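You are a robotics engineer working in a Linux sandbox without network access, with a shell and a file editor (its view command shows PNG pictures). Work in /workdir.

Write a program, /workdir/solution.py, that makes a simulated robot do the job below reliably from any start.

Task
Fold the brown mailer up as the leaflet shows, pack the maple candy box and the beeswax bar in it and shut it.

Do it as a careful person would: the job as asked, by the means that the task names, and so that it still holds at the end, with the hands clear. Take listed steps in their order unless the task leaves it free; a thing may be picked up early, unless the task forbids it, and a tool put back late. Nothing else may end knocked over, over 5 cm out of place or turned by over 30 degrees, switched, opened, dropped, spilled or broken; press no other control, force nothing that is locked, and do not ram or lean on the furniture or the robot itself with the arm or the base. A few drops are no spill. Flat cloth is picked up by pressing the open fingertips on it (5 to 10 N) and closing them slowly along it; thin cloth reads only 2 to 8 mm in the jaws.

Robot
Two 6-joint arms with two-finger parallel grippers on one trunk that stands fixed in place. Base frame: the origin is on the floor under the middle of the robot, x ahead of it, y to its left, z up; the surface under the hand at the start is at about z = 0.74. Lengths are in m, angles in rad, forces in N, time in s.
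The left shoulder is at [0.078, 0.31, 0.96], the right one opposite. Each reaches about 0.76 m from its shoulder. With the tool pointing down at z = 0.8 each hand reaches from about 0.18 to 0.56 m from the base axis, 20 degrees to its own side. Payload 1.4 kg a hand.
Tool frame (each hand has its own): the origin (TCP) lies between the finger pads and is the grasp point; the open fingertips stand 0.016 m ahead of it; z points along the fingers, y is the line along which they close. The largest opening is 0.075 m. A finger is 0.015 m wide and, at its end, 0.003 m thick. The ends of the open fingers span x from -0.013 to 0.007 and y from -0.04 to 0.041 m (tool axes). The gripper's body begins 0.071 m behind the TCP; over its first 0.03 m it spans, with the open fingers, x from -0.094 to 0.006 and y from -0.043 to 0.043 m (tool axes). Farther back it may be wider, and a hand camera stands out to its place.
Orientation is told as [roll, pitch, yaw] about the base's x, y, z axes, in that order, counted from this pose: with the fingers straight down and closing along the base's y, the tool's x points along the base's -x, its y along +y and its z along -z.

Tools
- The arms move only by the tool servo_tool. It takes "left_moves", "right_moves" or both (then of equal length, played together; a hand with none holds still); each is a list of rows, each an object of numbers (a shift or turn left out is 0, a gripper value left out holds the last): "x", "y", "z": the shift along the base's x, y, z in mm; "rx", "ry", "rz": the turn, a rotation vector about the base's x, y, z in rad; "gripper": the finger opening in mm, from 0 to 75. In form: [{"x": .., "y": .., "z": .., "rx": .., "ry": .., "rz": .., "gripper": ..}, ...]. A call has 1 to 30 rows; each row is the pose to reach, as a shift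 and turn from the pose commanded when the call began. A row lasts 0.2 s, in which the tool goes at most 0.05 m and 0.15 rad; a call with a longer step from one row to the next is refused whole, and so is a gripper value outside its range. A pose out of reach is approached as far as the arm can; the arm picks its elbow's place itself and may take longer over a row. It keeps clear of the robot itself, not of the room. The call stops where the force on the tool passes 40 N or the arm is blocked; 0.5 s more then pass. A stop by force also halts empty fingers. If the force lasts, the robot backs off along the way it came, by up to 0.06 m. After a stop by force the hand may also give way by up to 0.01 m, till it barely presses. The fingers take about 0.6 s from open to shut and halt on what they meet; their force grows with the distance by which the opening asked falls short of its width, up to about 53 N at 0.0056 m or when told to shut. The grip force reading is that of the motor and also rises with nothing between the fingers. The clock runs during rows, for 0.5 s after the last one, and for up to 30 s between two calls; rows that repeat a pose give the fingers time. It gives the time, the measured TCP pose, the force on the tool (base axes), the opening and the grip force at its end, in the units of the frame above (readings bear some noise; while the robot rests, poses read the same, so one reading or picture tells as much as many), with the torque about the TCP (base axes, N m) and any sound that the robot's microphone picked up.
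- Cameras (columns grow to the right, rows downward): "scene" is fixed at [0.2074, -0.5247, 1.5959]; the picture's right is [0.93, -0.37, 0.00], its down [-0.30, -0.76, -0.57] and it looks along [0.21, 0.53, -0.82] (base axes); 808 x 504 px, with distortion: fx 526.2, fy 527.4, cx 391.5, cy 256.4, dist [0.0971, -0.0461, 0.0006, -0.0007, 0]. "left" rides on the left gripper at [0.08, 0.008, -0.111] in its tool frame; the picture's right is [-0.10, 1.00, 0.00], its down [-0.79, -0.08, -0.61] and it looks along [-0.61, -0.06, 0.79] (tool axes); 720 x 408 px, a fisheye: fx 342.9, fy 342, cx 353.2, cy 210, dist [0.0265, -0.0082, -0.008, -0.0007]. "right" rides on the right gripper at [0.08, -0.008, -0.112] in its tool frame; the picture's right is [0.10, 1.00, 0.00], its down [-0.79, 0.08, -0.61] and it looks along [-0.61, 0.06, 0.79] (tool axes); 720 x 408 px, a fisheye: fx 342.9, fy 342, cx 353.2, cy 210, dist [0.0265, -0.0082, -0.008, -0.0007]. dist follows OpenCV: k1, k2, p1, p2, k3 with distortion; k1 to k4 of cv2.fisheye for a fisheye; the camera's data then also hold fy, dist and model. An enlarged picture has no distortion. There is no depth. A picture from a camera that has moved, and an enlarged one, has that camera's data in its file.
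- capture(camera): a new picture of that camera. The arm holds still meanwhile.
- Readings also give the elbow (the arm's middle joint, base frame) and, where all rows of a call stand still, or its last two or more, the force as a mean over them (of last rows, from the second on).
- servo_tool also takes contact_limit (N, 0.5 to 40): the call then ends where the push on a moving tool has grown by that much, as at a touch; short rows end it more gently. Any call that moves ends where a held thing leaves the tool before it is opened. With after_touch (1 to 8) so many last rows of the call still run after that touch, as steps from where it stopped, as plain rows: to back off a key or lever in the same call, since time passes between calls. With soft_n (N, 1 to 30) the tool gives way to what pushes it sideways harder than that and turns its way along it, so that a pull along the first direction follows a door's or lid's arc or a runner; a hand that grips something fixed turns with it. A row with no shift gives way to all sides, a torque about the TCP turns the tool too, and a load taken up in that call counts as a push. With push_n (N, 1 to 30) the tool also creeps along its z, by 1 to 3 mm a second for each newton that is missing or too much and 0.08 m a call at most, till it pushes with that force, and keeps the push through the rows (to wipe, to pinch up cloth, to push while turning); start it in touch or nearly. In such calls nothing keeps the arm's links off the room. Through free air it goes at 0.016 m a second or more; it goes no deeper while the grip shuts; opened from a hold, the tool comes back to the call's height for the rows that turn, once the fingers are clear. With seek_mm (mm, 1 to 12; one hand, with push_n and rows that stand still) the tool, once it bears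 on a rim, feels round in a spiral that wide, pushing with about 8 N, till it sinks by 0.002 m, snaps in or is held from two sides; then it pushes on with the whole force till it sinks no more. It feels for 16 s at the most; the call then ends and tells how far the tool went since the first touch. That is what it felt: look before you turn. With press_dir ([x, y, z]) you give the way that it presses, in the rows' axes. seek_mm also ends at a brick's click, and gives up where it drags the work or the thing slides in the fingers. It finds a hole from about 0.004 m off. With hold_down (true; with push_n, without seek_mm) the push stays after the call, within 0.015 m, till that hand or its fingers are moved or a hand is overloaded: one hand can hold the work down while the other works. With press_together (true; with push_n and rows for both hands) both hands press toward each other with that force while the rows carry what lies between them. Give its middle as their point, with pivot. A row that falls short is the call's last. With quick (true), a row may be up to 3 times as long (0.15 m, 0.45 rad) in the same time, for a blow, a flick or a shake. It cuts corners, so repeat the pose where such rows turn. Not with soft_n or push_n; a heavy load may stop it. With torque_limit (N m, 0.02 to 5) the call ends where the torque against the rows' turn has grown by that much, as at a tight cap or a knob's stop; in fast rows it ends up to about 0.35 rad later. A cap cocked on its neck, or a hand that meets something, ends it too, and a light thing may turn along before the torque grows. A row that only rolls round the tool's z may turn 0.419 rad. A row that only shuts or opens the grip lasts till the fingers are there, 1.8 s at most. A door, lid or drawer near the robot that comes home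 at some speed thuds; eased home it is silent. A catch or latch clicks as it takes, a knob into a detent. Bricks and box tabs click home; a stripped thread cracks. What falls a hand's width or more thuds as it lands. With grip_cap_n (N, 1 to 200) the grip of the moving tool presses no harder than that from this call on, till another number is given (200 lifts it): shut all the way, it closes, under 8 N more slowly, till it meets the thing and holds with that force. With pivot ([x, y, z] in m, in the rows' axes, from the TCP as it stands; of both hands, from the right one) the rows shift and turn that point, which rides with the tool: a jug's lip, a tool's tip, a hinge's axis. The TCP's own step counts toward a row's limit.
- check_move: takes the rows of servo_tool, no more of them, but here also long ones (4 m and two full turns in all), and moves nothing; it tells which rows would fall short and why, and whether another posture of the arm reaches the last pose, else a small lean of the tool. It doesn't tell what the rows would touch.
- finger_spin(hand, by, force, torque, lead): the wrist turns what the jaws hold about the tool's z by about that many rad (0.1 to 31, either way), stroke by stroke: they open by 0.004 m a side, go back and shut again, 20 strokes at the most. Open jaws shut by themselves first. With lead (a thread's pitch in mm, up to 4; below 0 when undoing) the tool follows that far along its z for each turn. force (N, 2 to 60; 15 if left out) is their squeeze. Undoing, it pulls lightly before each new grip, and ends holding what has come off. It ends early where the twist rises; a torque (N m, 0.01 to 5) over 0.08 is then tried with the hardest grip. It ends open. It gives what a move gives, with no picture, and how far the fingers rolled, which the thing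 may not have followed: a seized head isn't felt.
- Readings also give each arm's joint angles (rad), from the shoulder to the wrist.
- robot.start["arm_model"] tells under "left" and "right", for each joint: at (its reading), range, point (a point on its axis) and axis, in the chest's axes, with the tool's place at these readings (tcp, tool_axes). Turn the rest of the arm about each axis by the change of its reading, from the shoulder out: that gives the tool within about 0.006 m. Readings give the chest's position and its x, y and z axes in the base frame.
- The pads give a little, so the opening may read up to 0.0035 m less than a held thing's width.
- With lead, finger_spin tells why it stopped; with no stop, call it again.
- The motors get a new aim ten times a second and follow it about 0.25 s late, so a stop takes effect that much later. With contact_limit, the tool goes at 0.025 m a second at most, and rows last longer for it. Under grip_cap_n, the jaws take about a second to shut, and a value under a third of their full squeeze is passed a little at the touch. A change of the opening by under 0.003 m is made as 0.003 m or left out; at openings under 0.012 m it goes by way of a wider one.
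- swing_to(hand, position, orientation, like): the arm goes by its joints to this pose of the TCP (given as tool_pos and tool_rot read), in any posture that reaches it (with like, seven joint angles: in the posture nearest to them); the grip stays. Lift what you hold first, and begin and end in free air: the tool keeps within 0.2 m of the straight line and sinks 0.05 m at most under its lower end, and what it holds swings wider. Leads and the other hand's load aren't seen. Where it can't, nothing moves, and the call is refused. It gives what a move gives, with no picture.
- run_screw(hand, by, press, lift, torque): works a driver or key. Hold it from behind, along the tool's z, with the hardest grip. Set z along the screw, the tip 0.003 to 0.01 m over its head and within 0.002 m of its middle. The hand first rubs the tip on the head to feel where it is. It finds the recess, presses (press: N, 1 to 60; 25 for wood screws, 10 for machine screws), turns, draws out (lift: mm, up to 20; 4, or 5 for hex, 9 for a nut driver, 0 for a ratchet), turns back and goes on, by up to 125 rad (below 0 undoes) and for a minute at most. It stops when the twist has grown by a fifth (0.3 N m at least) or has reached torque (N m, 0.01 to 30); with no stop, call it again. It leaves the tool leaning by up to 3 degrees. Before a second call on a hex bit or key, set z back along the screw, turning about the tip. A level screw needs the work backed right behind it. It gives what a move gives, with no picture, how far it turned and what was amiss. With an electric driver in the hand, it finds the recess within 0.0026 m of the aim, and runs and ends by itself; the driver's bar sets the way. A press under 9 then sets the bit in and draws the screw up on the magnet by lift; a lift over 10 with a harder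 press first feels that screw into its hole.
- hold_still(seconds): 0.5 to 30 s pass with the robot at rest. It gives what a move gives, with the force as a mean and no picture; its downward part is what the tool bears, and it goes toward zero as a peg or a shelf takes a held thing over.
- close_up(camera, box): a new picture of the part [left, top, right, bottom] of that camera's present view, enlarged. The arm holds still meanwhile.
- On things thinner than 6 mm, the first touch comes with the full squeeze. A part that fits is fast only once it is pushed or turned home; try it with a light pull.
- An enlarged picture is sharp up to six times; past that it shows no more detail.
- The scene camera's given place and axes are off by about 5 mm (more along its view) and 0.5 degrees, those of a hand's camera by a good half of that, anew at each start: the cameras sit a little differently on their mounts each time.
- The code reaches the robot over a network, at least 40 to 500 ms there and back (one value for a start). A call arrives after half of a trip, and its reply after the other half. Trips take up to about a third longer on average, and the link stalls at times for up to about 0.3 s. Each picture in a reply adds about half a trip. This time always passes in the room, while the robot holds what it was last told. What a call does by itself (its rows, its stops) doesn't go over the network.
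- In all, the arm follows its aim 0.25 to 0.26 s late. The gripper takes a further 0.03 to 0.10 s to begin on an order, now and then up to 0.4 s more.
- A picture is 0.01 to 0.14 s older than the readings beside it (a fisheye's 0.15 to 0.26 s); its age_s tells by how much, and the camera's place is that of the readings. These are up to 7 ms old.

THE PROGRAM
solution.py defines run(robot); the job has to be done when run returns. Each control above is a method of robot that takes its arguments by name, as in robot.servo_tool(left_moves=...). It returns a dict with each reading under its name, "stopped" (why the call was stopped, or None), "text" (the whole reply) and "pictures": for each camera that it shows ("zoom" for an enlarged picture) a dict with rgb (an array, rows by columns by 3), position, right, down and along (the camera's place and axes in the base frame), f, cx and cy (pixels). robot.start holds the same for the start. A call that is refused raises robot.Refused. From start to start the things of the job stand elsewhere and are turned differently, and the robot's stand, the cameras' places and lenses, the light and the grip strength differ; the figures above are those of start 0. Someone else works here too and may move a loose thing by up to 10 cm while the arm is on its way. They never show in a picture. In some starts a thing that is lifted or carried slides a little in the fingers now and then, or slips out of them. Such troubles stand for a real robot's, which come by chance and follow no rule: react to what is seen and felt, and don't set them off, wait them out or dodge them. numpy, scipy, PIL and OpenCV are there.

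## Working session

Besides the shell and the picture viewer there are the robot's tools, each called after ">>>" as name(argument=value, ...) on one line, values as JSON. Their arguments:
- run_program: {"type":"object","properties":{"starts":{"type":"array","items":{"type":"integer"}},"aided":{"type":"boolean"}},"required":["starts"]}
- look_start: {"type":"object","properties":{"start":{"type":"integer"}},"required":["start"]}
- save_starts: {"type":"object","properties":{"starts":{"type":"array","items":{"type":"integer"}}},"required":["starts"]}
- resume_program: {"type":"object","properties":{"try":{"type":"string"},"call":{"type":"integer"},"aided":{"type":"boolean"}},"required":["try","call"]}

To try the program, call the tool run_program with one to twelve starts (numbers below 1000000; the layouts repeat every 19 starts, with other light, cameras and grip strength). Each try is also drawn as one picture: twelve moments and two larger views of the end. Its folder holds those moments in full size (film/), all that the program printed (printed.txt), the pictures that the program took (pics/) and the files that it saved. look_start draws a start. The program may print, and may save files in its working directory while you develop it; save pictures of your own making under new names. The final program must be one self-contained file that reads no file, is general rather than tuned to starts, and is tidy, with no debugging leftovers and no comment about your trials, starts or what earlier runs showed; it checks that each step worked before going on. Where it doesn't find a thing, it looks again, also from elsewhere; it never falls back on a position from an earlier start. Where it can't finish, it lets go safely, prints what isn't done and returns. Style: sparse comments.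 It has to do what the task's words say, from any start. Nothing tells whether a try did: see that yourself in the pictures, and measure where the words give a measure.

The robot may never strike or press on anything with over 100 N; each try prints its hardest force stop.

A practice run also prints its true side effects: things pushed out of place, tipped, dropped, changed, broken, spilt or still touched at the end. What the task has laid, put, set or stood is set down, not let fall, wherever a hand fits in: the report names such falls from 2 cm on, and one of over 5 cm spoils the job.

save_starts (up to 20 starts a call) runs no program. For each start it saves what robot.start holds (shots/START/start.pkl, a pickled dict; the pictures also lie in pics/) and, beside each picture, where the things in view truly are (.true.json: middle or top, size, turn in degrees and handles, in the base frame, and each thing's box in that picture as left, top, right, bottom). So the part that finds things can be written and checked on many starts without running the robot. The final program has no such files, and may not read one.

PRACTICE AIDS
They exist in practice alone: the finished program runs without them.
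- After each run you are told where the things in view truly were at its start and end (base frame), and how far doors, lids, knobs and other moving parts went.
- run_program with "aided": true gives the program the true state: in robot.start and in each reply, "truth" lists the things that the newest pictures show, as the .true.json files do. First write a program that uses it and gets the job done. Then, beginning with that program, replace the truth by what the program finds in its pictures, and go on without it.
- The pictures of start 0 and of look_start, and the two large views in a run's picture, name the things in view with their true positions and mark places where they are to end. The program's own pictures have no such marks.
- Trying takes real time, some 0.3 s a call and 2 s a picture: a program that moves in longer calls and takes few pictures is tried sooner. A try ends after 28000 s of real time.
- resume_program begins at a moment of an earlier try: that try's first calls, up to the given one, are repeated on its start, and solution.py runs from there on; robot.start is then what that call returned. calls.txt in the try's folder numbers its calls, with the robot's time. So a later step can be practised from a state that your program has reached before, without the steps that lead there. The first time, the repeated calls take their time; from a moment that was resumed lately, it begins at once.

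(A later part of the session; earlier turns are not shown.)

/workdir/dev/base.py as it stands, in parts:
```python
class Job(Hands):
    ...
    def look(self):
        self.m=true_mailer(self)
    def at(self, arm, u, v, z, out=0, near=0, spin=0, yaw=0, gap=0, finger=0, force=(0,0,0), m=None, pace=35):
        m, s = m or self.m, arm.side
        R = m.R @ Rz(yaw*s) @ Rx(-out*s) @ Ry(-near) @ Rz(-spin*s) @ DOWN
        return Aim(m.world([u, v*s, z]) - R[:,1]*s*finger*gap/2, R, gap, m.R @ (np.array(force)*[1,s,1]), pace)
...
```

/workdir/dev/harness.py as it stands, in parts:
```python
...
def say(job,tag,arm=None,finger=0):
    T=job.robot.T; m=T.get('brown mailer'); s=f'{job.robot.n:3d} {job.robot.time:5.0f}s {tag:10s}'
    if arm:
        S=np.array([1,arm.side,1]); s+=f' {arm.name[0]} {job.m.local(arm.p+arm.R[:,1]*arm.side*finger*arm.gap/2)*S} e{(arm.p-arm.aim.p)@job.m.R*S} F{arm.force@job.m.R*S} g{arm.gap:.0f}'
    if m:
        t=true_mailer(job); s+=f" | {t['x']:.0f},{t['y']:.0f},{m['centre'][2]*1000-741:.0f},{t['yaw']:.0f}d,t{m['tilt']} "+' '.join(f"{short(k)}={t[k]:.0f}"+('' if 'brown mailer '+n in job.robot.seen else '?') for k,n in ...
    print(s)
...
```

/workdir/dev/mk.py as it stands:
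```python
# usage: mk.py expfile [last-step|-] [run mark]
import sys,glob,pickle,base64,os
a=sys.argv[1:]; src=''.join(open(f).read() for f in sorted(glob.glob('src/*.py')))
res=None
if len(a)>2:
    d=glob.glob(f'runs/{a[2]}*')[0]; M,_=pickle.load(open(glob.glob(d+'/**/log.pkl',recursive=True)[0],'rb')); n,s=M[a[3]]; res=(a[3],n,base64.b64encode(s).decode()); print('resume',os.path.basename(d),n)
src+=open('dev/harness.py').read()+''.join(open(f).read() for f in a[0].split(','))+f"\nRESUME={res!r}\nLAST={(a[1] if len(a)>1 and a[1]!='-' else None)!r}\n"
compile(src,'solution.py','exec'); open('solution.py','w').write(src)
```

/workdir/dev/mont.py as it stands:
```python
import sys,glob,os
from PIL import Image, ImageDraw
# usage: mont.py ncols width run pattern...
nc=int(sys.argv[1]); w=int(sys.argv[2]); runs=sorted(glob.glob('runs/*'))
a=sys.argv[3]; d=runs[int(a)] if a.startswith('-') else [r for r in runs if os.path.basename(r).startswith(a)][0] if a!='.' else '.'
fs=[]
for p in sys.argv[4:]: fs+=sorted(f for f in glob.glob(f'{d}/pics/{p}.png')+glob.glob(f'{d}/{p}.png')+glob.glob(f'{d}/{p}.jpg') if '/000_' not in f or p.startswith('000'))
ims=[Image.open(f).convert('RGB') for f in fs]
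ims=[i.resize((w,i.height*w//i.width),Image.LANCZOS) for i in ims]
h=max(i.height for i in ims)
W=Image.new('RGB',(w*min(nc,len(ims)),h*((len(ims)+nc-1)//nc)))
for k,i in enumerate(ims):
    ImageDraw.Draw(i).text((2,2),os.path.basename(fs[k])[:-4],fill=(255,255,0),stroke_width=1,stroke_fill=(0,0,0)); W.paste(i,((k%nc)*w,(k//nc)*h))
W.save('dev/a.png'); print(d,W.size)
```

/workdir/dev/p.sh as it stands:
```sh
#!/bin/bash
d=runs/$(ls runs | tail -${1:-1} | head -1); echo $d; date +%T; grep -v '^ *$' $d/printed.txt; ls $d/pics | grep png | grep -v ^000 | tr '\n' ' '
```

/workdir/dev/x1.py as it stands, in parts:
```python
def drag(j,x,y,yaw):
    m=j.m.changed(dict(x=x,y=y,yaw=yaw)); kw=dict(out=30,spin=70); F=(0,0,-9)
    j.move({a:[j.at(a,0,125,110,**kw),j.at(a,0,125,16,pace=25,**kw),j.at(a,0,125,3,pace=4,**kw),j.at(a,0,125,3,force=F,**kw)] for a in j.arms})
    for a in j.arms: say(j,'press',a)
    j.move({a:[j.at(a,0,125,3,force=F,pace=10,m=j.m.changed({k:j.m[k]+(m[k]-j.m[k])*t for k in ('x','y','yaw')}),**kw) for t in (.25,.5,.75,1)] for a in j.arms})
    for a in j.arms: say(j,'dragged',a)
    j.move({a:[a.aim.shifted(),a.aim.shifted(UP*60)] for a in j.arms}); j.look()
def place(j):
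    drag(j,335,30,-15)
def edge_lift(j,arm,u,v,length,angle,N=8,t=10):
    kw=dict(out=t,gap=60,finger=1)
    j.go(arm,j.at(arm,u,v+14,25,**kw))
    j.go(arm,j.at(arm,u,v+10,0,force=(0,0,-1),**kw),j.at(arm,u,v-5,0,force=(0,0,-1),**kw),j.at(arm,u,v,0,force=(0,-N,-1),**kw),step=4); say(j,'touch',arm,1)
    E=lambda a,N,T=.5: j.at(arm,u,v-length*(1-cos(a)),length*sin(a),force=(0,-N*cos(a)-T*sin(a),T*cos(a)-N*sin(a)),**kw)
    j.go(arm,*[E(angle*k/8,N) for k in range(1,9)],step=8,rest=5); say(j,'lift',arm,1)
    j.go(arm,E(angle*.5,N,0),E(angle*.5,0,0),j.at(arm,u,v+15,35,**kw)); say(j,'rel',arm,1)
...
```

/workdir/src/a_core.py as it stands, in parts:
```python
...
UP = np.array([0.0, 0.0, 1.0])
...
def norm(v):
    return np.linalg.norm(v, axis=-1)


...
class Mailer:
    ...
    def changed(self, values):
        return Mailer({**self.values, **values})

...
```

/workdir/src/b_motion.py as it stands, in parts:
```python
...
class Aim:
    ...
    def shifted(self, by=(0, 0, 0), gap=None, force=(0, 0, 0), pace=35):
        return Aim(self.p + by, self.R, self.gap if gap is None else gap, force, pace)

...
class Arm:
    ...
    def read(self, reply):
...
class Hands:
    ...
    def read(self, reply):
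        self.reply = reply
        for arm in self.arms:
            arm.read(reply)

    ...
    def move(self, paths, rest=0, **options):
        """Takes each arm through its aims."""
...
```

>>> run_program(starts=[4], aided=true)

```text
start 4: the program ran to its end; ended at 74 s after 33 calls; force stops 0; side effects: gift box is still touched; picture: runs/022_start4/film.png
truly, at the start (base frame, m): brown mailer middle [0.419, 0.02, 0.741], turned -72.0 degrees; maple candy box middle [0.542, 0.26, 0.749], turned -105.0 degrees; brown mailer inside top [0.423, 0.021, 0.743], turned -72.0 degrees; beeswax bar middle [0.485, -0.336, 0.748], turned 107.0 degrees; brown mailer right front ear middle [0.372, -0.109, 0.741], turned to -0.0 degrees (shut 90.0, open 0.0); brown mailer front wall middle [0.338, -0.006, 0.741], turned to 0.0 degrees (shut 90.0, open 0.0); brown mailer right outer wall middle [0.455, -0.094, 0.741], turned to -0.0 degrees (shut 90.0, open 0.0); brown mailer right wall top middle [0.466, -0.128, 0.741], turned to 0.0 degrees (shut 90.0, open 0.0); brown mailer right inner wall middle [0.476, -0.16, 0.741], turned to 0.0 degrees (shut 90.0, open 0.0); brown mailer left front ear middle [0.306, 0.098, 0.741], turned to -0.0 degrees (shut 90.0, open 0.0); brown mailer right back ear middle [0.532, -0.058, 0.741], turned to 0.0 degrees (shut 90.0, open 0.0); brown mailer back wall middle [0.5, 0.046, 0.741], turned to -0.0 degrees (shut 90.0, open 0.0); brown mailer left outer wall middle [0.382, 0.134, 0.741], turned to -0.0 degrees (shut 90.0, open 0.0); brown mailer left inner wall middle [0.361, 0.2, 0.741], turned to 0.0 degrees (shut 90.0, open 0.0); brown mailer left wall top middle [0.372, 0.167, 0.741], turned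 to 0.0 degrees (shut 90.0, open 0.0); brown mailer right lid wing middle [0.611, -0.024, 0.741], turned to 0.0 degrees (shut 90.0, open 0.0)
truly, at the end (base frame, m): brown mailer middle [0.394, 0.04, 0.741], turned -73.0 degrees; maple candy box middle [0.542, 0.269, 0.749], turned -100.0 degrees; brown mailer inside top [0.398, 0.042, 0.743], turned -73.0 degrees; beeswax bar middle [0.485, -0.336, 0.748], turned 107.0 degrees; brown mailer back wall middle [0.476, 0.065, 0.742], turned to 0.0 degrees (shut 90.0, open 0.0); brown mailer front wall middle [0.313, 0.016, 0.742], turned to 0.1 degrees (shut 90.0, open 0.0); brown mailer right outer wall middle [0.429, -0.075, 0.742], turned to 0.0 degrees (shut 90.0, open 0.0); brown mailer right back ear middle [0.506, -0.04, 0.742], turned to 0.1 degrees (shut 90.0, open 0.0); brown mailer right front ear middle [0.345, -0.088, 0.742], turned to 0.0 degrees (shut 90.0, open 0.0); brown mailer right wall top middle [0.439, -0.108, 0.742], turned to 0.0 degrees (shut 90.0, open 0.0); brown mailer left outer wall middle [0.36, 0.155, 0.742], turned to 0.0 degrees (shut 90.0, open 0.0); brown mailer left back ear middle [0.443, 0.169, 0.742], turned to 0.1 degrees (shut 90.0, open 0.0); brown mailer left front ear middle [0.282, 0.12, 0.742], turned to 0.0 degrees (shut 90.0, open 0.0); brown mailer right inner wall middle [0.449, -0.141, 0.742], turned to -0.0 degrees (shut 90.0, open 0.0); brown mailer lid middle [0.556, 0.089, 0.742], turned to -0.0 degrees (shut 90.0, open 0.0); brown mailer left wall top middle [0.35, 0.189, 0.742], turned to -0.0 degrees (shut 90.0, open 0.0)
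truly, parts that move: brown mailer right front ear turns from 90 (shut) to 0 (open) degrees: -0 at the start, -0 to -0 on the way, 0 at the end; brown mailer front wall turns from 90 (shut) to 0 (open) degrees: 0 at the start, 0 to 0.1 on the way, 0.1 at the end; brown mailer right outer wall turns from 90 (shut) to 0 (open) degrees: -0 at the start, -0 to 0.1 on the way, 0 at the end; brown mailer right wall top turns from 90 (shut) to 0 (open) degrees: 0 at the start, 0 to 0 on the way, 0 at the end; brown mailer right inner wall turns from 90 (shut) to 0 (open) degrees: 0 at the start, 0 to 0 on the way, -0 at the end; brown mailer left front ear turns from 90 (shut) to 0 (open) degrees: -0 at the start, -0 to -0 on the way, 0 at the end; brown mailer right back ear turns from 90 (shut) to 0 (open) degrees: 0 at the start, 0 to 0.1 on the way, 0.1 at the end; brown mailer back wall turns from 90 (shut) to 0 (open) degrees: -0 at the start, -0 to -0 on the way, 0 at the end
```

```bash
cd /workdir; dev/p.sh
```

```text
runs/022_start4
09:31:26
{'out': 30, 'spin': 90} 14 5
   [  0.5 -30.1   0.3] [  0. -20.   0.] [-0.1  7.3 11.7]
   [ -1.8 -35.4  -0.1] [ -2. -29.   0.] [ 1.2  6.7 12.6]
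   [ -1.6 -27.3  -0. ] [ -2. -23.   0.] [-0.2  6.8 13.1]
{'out': 30, 'spin': 90} 14 15
   [ 1.9 28.4  1.6] [ 2. 19.  0.] [-1.5 -6.6 15. ]
   [ 1.5 33.9  0. ] [ 1. 27.  0.] [-0.8 -7.  13.4]
   [-1.2 29.7  0.2] [-1. 24.  0.] [-0.6 -6.6 12.5]
{'gap': 30, 'near': 20} 14 5
   [ -1.  -32.5   0.4] [ -2. -20.   0.] [ 2.   7.2 10.5]
   [ -5.  -32.9  -0.1] [ -4. -24.   0.] [ 1.6  5.7 11.5]
   [ -3.8 -31.2  -0. ] [ -3. -23.   0.] [ 1.3  5.5 12.8]
{'gap': 30} 14 5
   [-1.6 37.5  0.8] [-1. 28.  0.] [-2.6 -6.4 11.2]
   [-0.7 32.2  0.3] [-1. 30.  0.] [-0.9 -8.  13.4]
   [-0.3 36.1  0.8] [ 0. 28.  0.] [-0.1 -6.2 15.7]
{'gap': 30} 6 5
   [ -2.  -30.7   1. ] [ -2. -20.   0.] [2.8 5.1 7.1]
   [ -2.6 -30.2  -0.6] [ -4. -21.   0.] [2.6 4.2 6.2]
   [ -2.6 -29.9   0.1] [ -3. -20.   0.] [1.9 3.3 4.3]
{'gap': 70, 'out': 20, 'spin': 90} 20 5
   [ 1.6 27.9  1.2] [ 3. 14.  0.] [-0.3 -8.4 18.2]
   [-3.9 36.3  0.6] [-3. 28.  0.] [  0.1 -10.5  20.3]
   [-3.4 31.8  0.1] [-3. 24.  0.] [-0.3 -9.  17.9]
 32    73s turn -15   r [-4.4  7.3  1.4] e[-4.4  7.3 -2.6] F[ 3.3 -0.2 15.3] g70 | 394,40,0,17d,t0 
 33    74s turn -30   r [-7.  16.   1.5] e[-7.  16.  -2.5] F[ 4.1  2.4 16. ] g70 | 394,40,0,17d,t0 
 33    74s MARK test  | 394,40,0,17d,t0 
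real 102
```

```bash
cd /workdir; python3 - <<'E'
s=open('dev/x1.py').read()
k=s.index('def edge_lift')
s='''def drag(j,x,y,yaw):
  for _ in range(4):
    m=j.m.changed(dict(x=x,y=y,yaw=yaw)); kw=dict(out=30,spin=70); N=10
    if norm(m.origin-j.m.origin)<12 and abs(yaw-j.m['yaw'])<4: break
    paths={}
    for a in j.arms:
        P=[j.at(a,0,130,3,m=j.m.changed({k:j.m[k]+(m[k]-j.m[k])*t for k in ('x','y','yaw')}),**kw) for t in np.linspace(0,1,5)]
        d=P[-1].p-P[0].p; e=d/norm(d); slip=d*.25+e*4
        P=[p.shifted(slip*(t-.5),force=N*(.5*e-UP),pace=10) for p,t in zip(P,np.linspace(0,1,5))]
        paths[a]=[P[0].shifted(UP*60),P[0].shifted(UP*13,pace=25),P[0].shifted(pace=4),P[0].shifted(force=-N*UP)]+P[1:]+[P[-1].shifted(force=-N*UP),P[-1].shifted(),P[-1].shifted(UP*60)]
    j.move(paths); say(j,'dragged'); j.look()
def place(j):
    drag(j,330,-10,-17)
'''+s[k:]
open('dev/x1.py','w').write(s)
E
python3 dev/mk.py dev/base.py,dev/x1.py
```

```text
(no output)
```

>>> run_program(starts=[4], aided=true)

```text
start 4: the program ran to its end; ended at 10 s after 2 calls; force stops 0; side effects: gift box right side is still touched; gift box left side is still touched; picture: runs/023_start4/film.png
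truly, at the start (base frame, m): brown mailer middle [0.419, 0.02, 0.741], turned -72.0 degrees; maple candy box middle [0.542, 0.26, 0.749], turned -105.0 degrees; brown mailer inside top [0.423, 0.021, 0.743], turned -72.0 degrees; beeswax bar middle [0.485, -0.336, 0.748], turned 107.0 degrees; brown mailer right front ear middle [0.372, -0.109, 0.741], turned to -0.0 degrees (shut 90.0, open 0.0); brown mailer front wall middle [0.338, -0.006, 0.741], turned to 0.0 degrees (shut 90.0, open 0.0); brown mailer right outer wall middle [0.455, -0.094, 0.741], turned to -0.0 degrees (shut 90.0, open 0.0); brown mailer right wall top middle [0.466, -0.128, 0.741], turned to 0.0 degrees (shut 90.0, open 0.0); brown mailer right inner wall middle [0.476, -0.16, 0.741], turned to 0.0 degrees (shut 90.0, open 0.0); brown mailer left front ear middle [0.306, 0.098, 0.741], turned to -0.0 degrees (shut 90.0, open 0.0); brown mailer right back ear middle [0.532, -0.058, 0.741], turned to 0.0 degrees (shut 90.0, open 0.0); brown mailer back wall middle [0.5, 0.046, 0.741], turned to -0.0 degrees (shut 90.0, open 0.0); brown mailer left outer wall middle [0.382, 0.134, 0.741], turned to -0.0 degrees (shut 90.0, open 0.0); brown mailer left inner wall middle [0.361, 0.2, 0.741], turned to 0.0 degrees (shut 90.0, open 0.0); brown mailer left wall top middle [0.372, 0.167, 0.741], turned to 0.0 degrees (shut 90.0, open 0.0); brown mailer right lid wing middle [0.611, -0.024, 0.741], turned to 0.0 degrees (shut 90.0, open 0.0)
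truly, at the end (base frame, m): brown mailer middle [0.341, -0.01, 0.742], turned -100.0 degrees; maple candy box middle [0.542, 0.26, 0.749], turned -105.0 degrees; brown mailer inside top [0.345, -0.011, 0.743], turned -100.0 degrees; beeswax bar middle [0.485, -0.336, 0.748], turned 107.0 degrees; brown mailer left outer wall middle [0.361, 0.108, 0.741], turned to -0.0 degrees (shut 90.0, open 0.0); brown mailer left wall top middle [0.367, 0.143, 0.741], turned to 0.1 degrees (shut 90.0, open 0.0); brown mailer right wall top middle [0.314, -0.163, 0.741], turned to 0.2 degrees (shut 90.0, open 0.0); brown mailer right outer wall middle [0.32, -0.128, 0.741], turned to -0.0 degrees (shut 90.0, open 0.0); brown mailer right inner wall middle [0.309, -0.196, 0.742], turned to 0.0 degrees (shut 90.0, open 0.0); brown mailer left inner wall middle [0.372, 0.176, 0.742], turned to -0.0 degrees (shut 90.0, open 0.0); brown mailer right front ear middle [0.239, -0.103, 0.742], turned to 0.0 degrees (shut 90.0, open 0.0); brown mailer left back ear middle [0.442, 0.083, 0.742], turned to 0.0 degrees (shut 90.0, open 0.0); brown mailer left front ear middle [0.276, 0.111, 0.742], turned to 0.0 degrees (shut 90.0, open 0.0); brown mailer right back ear middle [0.405, -0.131, 0.742], turned to 0.0 degrees (shut 90.0, open 0.0); brown mailer back wall middle [0.425, -0.024, 0.742], turned to -0.0 degrees (shut 90.0, open 0.0); brown mailer front wall middle [0.257, 0.004, 0.742], turned to 0.0 degrees (shut 90.0, open 0.0)
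truly, parts that move: brown mailer right front ear turns from 90 (shut) to 0 (open) degrees: -0 at the start, -0 to -0 on the way, 0 at the end; brown mailer front wall turns from 90 (shut) to 0 (open) degrees: 0 at the start, 0 to 0 on the way, 0 at the end; brown mailer right outer wall turns from 90 (shut) to 0 (open) degrees: -0 at the start, -0 to -0 on the way, -0 at the end; brown mailer right wall top turns from 90 (shut) to 0 (open) degrees: 0 at the start, 0 to 0.2 on the way, 0.2 at the end; brown mailer right inner wall turns from 90 (shut) to 0 (open) degrees: 0 at the start, 0 to 0 on the way, 0 at the end; brown mailer left front ear turns from 90 (shut) to 0 (open) degrees: -0 at the start, -0 to -0 on the way, 0 at the end; brown mailer right back ear turns from 90 (shut) to 0 (open) degrees: 0 at the start, 0 to 0 on the way, 0 at the end; brown mailer back wall turns from 90 (shut) to 0 (open) degrees: -0 at the start, -0 to -0 on the way, -0 at the end
```

```bash
cd /workdir; dev/p.sh; python3 dev/mont.py 2 640 -1 '*'
```

```text
runs/023_start4
09:32:31
   !! 2 ["right hand out of reach, approached as far as the arm can: row 15 (row 15: the arm would meet the robot's body; short by 0.009 m and 0.017 rad)"]
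Traceback (most recent call last):
  File "solution.py", line 345, in run
    f(job); mark(job,f.__name__)
    ~^^^^^
  File "solution.py", line 388, in place
    drag(j,330,-10,-17)
    ~~~~^^^^^^^^^^^^^^^
  File "solution.py", line 386, in drag
    j.move(paths); say(j,'dragged'); j.look()
    ~~~~~~^^^^^^^
  File "solution.py", line 284, in move
    raise Trouble('an arm was stopped')
<run_path>.Trouble: an arm was stopped
  2    10s failed     | 341,-10,1,-10d,t0 
real 13
runs/023_start4 (640, 500)
```

```bash
cd /workdir && ls -la . src dev runs | head -120 && cat src/a_core.py
```

```text
.:
total 52
drwxr-xr-x  8 agent agent  4096 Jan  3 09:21 .
drwxr-xr-x 22 root  root   4096 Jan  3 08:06 ..
drwxr-xr-x  2 agent agent  4096 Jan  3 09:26 dev
drwxr-xr-x  2 agent agent  4096 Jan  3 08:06 pics
drwxr-xr-x 24 agent agent  4096 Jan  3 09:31 runs
drwxr-xr-x 21 agent agent  4096 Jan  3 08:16 shots
-rw-r--r--  1 agent agent 20034 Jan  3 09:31 solution.py
drwxr-xr-x  2 agent agent  4096 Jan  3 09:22 src
drwxr-xr-x  3 agent agent  4096 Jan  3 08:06 start0

dev:
total 11208
drwxr-xr-x 2 agent agent    4096 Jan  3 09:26 .
drwxr-xr-x 8 agent agent    4096 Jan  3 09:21 ..
-rw-r--r-- 1 agent agent  357329 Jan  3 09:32 a.png
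-rw-r--r-- 1 agent agent    1450 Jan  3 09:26 base.py
-rw-r--r-- 1 agent agent     964 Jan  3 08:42 cam.py
-rw-r--r-- 1 agent agent    1337 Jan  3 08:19 e1.py
-rw-r--r-- 1 agent agent    1060 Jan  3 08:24 e2.py
-rw-r--r-- 1 agent agent    1675 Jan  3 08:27 e3.py
-rw-r--r-- 1 agent agent    1020 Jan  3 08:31 e4.py
-rw-r--r-- 1 agent agent     983 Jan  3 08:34 e5.py
-rw-r--r-- 1 agent agent    2565 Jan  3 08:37 e6.py
-rw-r--r-- 1 agent agent    1441 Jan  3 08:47 e7.py
-rw-r--r-- 1 agent agent    1767 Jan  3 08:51 e8.py
-rw-r--r-- 1 agent agent    2184 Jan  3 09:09 e9.py
-rw-r--r-- 1 agent agent    5288 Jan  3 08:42 flat.py
-rw-r--r-- 1 agent agent    2309 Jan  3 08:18 geo0.py
-rw-r--r-- 1 agent agent    4024 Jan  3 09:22 harness.py
-rw-r--r-- 1 agent agent  150993 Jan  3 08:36 hid1.pkl
-rw-r--r-- 1 agent agent     922 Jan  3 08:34 id.py
-rw-r--r-- 1 agent agent    5902 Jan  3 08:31 lib0.py
-rw-r--r-- 1 agent agent    3657 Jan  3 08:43 lib1.py
-rw-r--r-- 1 agent agent 3317760 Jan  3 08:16 m0.png
-rw-r--r-- 1 agent agent 3293697 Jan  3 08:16 m1.png
-rw-r--r-- 1 agent agent 3472809 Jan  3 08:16 m2.png
-rw-r--r-- 1 agent agent  687105 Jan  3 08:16 m3.png
-rw-r--r-- 1 agent agent     620 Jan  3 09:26 mk.py
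-rw-r--r-- 1 agent agent     900 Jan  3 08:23 mont.py
-rwxr-xr-x 1 agent agent     158 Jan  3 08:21 p.sh
-rw-r--r-- 1 agent agent    3473 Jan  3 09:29 plan.py
-rw-r--r-- 1 agent agent   70567 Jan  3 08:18 poses.pkl
-rw-r--r-- 1 agent agent    1181 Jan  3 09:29 t.py
-rw-r--r-- 1 agent agent    2326 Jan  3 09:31 x1.py
-rw-r--r-- 1 agent agent     821 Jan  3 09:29 x2.py

runs:
total 96
drwxr-xr-x 24 agent agent 4096 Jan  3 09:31 .
drwxr-xr-x  8 agent agent 4096 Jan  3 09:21 ..
drwxr-xr-x  4 agent agent 4096 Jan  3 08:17 002_start2
drwxr-xr-x  4 agent agent 4096 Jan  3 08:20 003_start16
drwxr-xr-x  4 agent agent 4096 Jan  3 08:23 004_start4
drwxr-xr-x  4 agent agent 4096 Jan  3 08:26 005_start4
drwxr-xr-x  4 agent agent 4096 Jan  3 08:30 006_start1
drwxr-xr-x  4 agent agent 4096 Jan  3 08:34 007_start4
drwxr-xr-x  4 agent agent 4096 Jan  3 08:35 008_start16
drwxr-xr-x  4 agent agent 4096 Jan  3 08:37 009_start4
drwxr-xr-x  4 agent agent 4096 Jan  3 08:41 010_start4
drwxr-xr-x  4 agent agent 4096 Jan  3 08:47 011_start4
drwxr-xr-x  4 agent agent 4096 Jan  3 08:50 012_start4
drwxr-xr-x  4 agent agent 4096 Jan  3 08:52 013_start4
drwxr-xr-x  4 agent agent 4096 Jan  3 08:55 014_start4
drwxr-xr-x  4 agent agent 4096 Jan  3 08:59 015_start4
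drwxr-xr-x  4 agent agent 4096 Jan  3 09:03 016_start4
drwxr-xr-x  4 agent agent 4096 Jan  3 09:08 017_start4
drwxr-xr-x  4 agent agent 4096 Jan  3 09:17 018_start4
drwxr-xr-x  4 agent agent 4096 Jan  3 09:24 019_start4
drwxr-xr-x  4 agent agent 4096 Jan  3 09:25 020_start4
drwxr-xr-x  4 agent agent 4096 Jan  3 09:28 021_start4
drwxr-xr-x  4 agent agent 4096 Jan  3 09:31 022_start4
drwxr-xr-x  4 agent agent 4096 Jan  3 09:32 023_start4

src:
total 24
drwxr-xr-x 2 agent agent 4096 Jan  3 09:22 .
drwxr-xr-x 8 agent agent 4096 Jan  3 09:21 ..
-rw-r--r-- 1 agent agent 7089 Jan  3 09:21 a_core.py
-rw-r--r-- 1 agent agent 5122 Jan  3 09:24 b_motion.py
"""Folds the mailer, packs the candy box and the beeswax bar, and shuts the lid.

Lengths are in mm and hinge angles in degrees. The mailer's frame has its origin on the table under
the middle of its base, u from the front wall toward the lid, v to the left and z up.
"""
import cv2
import numpy as np
from scipy.ndimage import map_coordinates
from scipy.optimize import least_squares
from scipy.spatial.transform import Rotation

TABLE = 740.0
CARD = 2.8
TIP = 16.0
DOWN = np.diag([-1.0, 1.0, -1.0])
UP = np.array([0.0, 0.0, 1.0])
LEFT, RIGHT = 1, -1


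class Trouble(Exception):
    """A step did not work."""


def turn(vector):
    return cv2.Rodrigues(np.asarray(vector, float))[0]


def turn_of(R):
    return Rotation.from_matrix(R).as_rotvec()


def Rx(deg):
    return turn([np.radians(deg), 0, 0])


def Ry(deg):
    return turn([0, np.radians(deg), 0])


def Rz(deg):
    return turn([0, 0, np.radians(deg)])


def cos(deg):
    return np.cos(np.radians(deg))


def sin(deg):
    return np.sin(np.radians(deg))


def norm(v):
    return np.linalg.norm(v, axis=-1)


# ---------------------------------------------------------------- the arms' geometry

JOINT_RANGE = np.array([[-2.58, -1.54, 0.03, -1.54, 0.03, -2.06], [2.58, 2.06, 3.05, 1.54, 3.11, 2.06]])
AXES = np.array([[0, 0, 1], [0, 1, 0], [0, 1, 0], [0, 1, 0], [0, 0, -1], [1, 0, 0]], float)
LINKS = np.array([[20, 0, 0], [0, 0, 264], [245, 0, 60], [74, 0, 0], [0, 0, 0], [182.3, 0, -44]], float)
FLANGE = np.array([[0.0, 0, 1], [0, 1, 0], [-1, 0, 0]])
RAISED = np.array([0, 0, np.pi / 2, 0, np.pi / 2, 0])


def forward(side, q):
    """Fingertip, tool axes, and each joint's point and axis."""
    p, R, points, axes = np.array([60.0, 300 * side, 960]), np.eye(3), [], []
    for axis, link, angle in zip(AXES, LINKS, q - RAISED):
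        points.append(p)
        axes.append(R @ axis)
        R = R @ turn(axis * angle)
        p = p + R @ link
    return p, R @ FLANGE, np.array(points), np.array(axes)


def inverse(side, p, R):
    """Joint angles for a fingertip pose, and the margin to their limits (negative: out of reach)."""
    R = R @ FLANGE.T
    x, y, z = p - R @ LINKS[5] - [60, 300 * side, 960]
    azimuth = np.arctan2(y, x)
    R = turn([0, 0, -azimuth]) @ R
    pitch = np.arctan2(-R[2, 0], R[0, 0])
    x, z = np.hypot(x, y) - 20 - 74 * np.cos(pitch), z + 74 * np.sin(pitch)
    upper, fore = 264, np.hypot(245, 60)
    stretch = (x * x + z * z - upper ** 2 - fore ** 2) / (2 * upper * fore)
    bend = np.arccos(np.clip(stretch, -1, 1))
    shoulder = np.arctan2(x, z) - np.arctan2(fore * np.sin(bend), upper + fore * np.cos(bend))
    elbow = bend + np.arctan2(60, 245)
    q = np.array([azimuth, shoulder, elbow, pitch - shoulder - elbow + np.pi / 2,
                  np.arccos(np.clip(R[1, 0], -1, 1)), np.arctan2(-R[1, 2], R[1, 1])])
    margin = min((q - JOINT_RANGE[0]).min(), (JOINT_RANGE[1] - q).min(), 1 - stretch)
    return np.clip(q, *JOINT_RANGE), margin


def arm_balls(side, q, gap):
    """The arm as spheres: rows of x, y, z and radius."""
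    p, R, joints, axes = forward(side, q)
    hand = [(x, s * (gap / 2 + r), z, r) for s in (-1, 1)
            for z, back, r in ((-3, -5, 2), (-12, -13, 3), (-24, -24, 4), (-38, -36, 7), (-54, -56, 10))
            for x in np.linspace(back + r, 6.5 - r, 4)]
    hand += [(x, y, -80, 16) for x in (-10, -32, -55, -78) for y in (-30, 0, 30)]
    hand += [(-44, 0, z, 30) for z in (-115, -140, -165, -185)] + [(-85, 0, -112, 16)]
    hand += [(x, 6 * side, -140, 8) for x in (0, 20, 40, 60)] + [(88, 8 * side, -137, 16)]
    hand = np.array(hand, float)
    links = [(*(joints[4] - axes[4] * d), 33) for d in (30, 55)]
    links += [(*(joints[i] + (joints[i + 1] - joints[i]) * t), 40) for i in (1, 2) for t in np.linspace(0.3, 1, 6)]
    return np.r_[np.c_[p + hand[:, :3] @ R.T, hand[:, 3]], links]


# ---------------------------------------------------------------- the mailer's geometry

def mirrored(half):
    return half + [(u, -v) for u, v in half[::-1] if v]


def blank():
    """Each panel's parent, a point on its hinge, its direction from the hinge, and its flat outline."""
    panels = {
        'base': (None, (0, 0), (1, 0), mirrored([(-54, 88.3), (54, 88.3)])),
        'front': ('base', (-54, 0), (-1, 0), mirrored([(-107, 0), (-110, 7), (-117, 10), (-117, 85), (-54, 85)])),
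        'back': ('base', (54, 0), (1, 0), mirrored([(54, 85), (117.1, 85)])),
        'lid': ('back', (117.1, 0), (1, 0), mirrored([(117.1, 77), (221.6, 77)])),
        'tuck': ('lid', (221.6, 0), (1, 0), mirrored([(221.6, 72.4), (257, 72.4), (266, 70.5), (273, 66),
                                                      (277.4, 59.3), (279.2, 51)]))}
    ear = [(57.7, 85), (57.7, 130.7), (61.8, 134.7), (99, 134.7), (113.7, 110), (115.2, 85)]
    flaps = {
        'front ear': ('front', 85, [(-u, v) for u, v in ear[::-1]]),
        'back ear': ('back', 85, ear),
        'wing': ('lid', 77, [(120.5, 77), (121.5, 86), (124.5, 93), (131, 103.7), (141.2, 114.2),
                             (154.2, 124.2), (165.2, 130.9), (196.5, 130.9), (215.7, 77)]),
        'outer': ('base', 88.3, [(-55.7, 88.3), (-55.7, 151.3), (55.7, 151.3), (55.7, 88.3)]),
        'top': ('outer', 151.3, [(-52, 151.3), (-52, 158.2), (52, 158.2), (52, 151.3)]),
        'inner': ('top', 158.2, [(-51.8, 158.2), (-48.6, 218.9), (-40.3, 218.9), (-37, 221.7), (-20.5, 221.7),
                                 (-17, 218.9), (17, 218.9), (20.5, 221.7), (37, 221.7), (40.3, 218.9),
                                 (48.6, 218.9), (51.8, 158.2)])}
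    for side in (LEFT, RIGHT):
        for name, (parent, hinge, outline) in flaps.items():
            panels[name, side] = (parent if parent in panels else (parent, side), (0, side * hinge), (0, side),
                                  [(u, side * v) for u, v in outline[::side]])
    return {name: (parent, np.array([*hinge, CARD / 2]), np.array([*out, 0.0]), np.array(outline, float))
            for name, (parent, hinge, out, outline) in panels.items()}


PANELS = blank()


class Mailer:
    """Where the mailer lies and how far each hinge is folded."""

    def __init__(self, values):
        self.values = {'z': 0.0, **{name: 0.0 for name in PANELS}, **values}
        self.origin = np.array([self['x'], self['y'], TABLE + self['z']])
        self.R = Rz(self['yaw'])

    def __getitem__(self, key):
        return self.values[key]

    def changed(self, values):
        return Mailer({**self.values, **values})

    def world(self, p):
        return self.origin + np.asarray(p, float) @ self.R.T

    def local(self, p):
        return (p - self.origin) @ self.R

    def frames(self):
        """For each panel, R and t that take its flat coordinates to the base frame."""
        frames = {None: (self.R, self.origin)}
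        for name, (parent, hinge, out, _) in PANELS.items():
            R, t = frames[parent]
            folded = R @ turn(np.radians(self[name]) * np.array([out[1], -out[0], 0]))
            frames[name] = folded, t + (R - folded) @ hinge
        del frames[None]
        return frames
```

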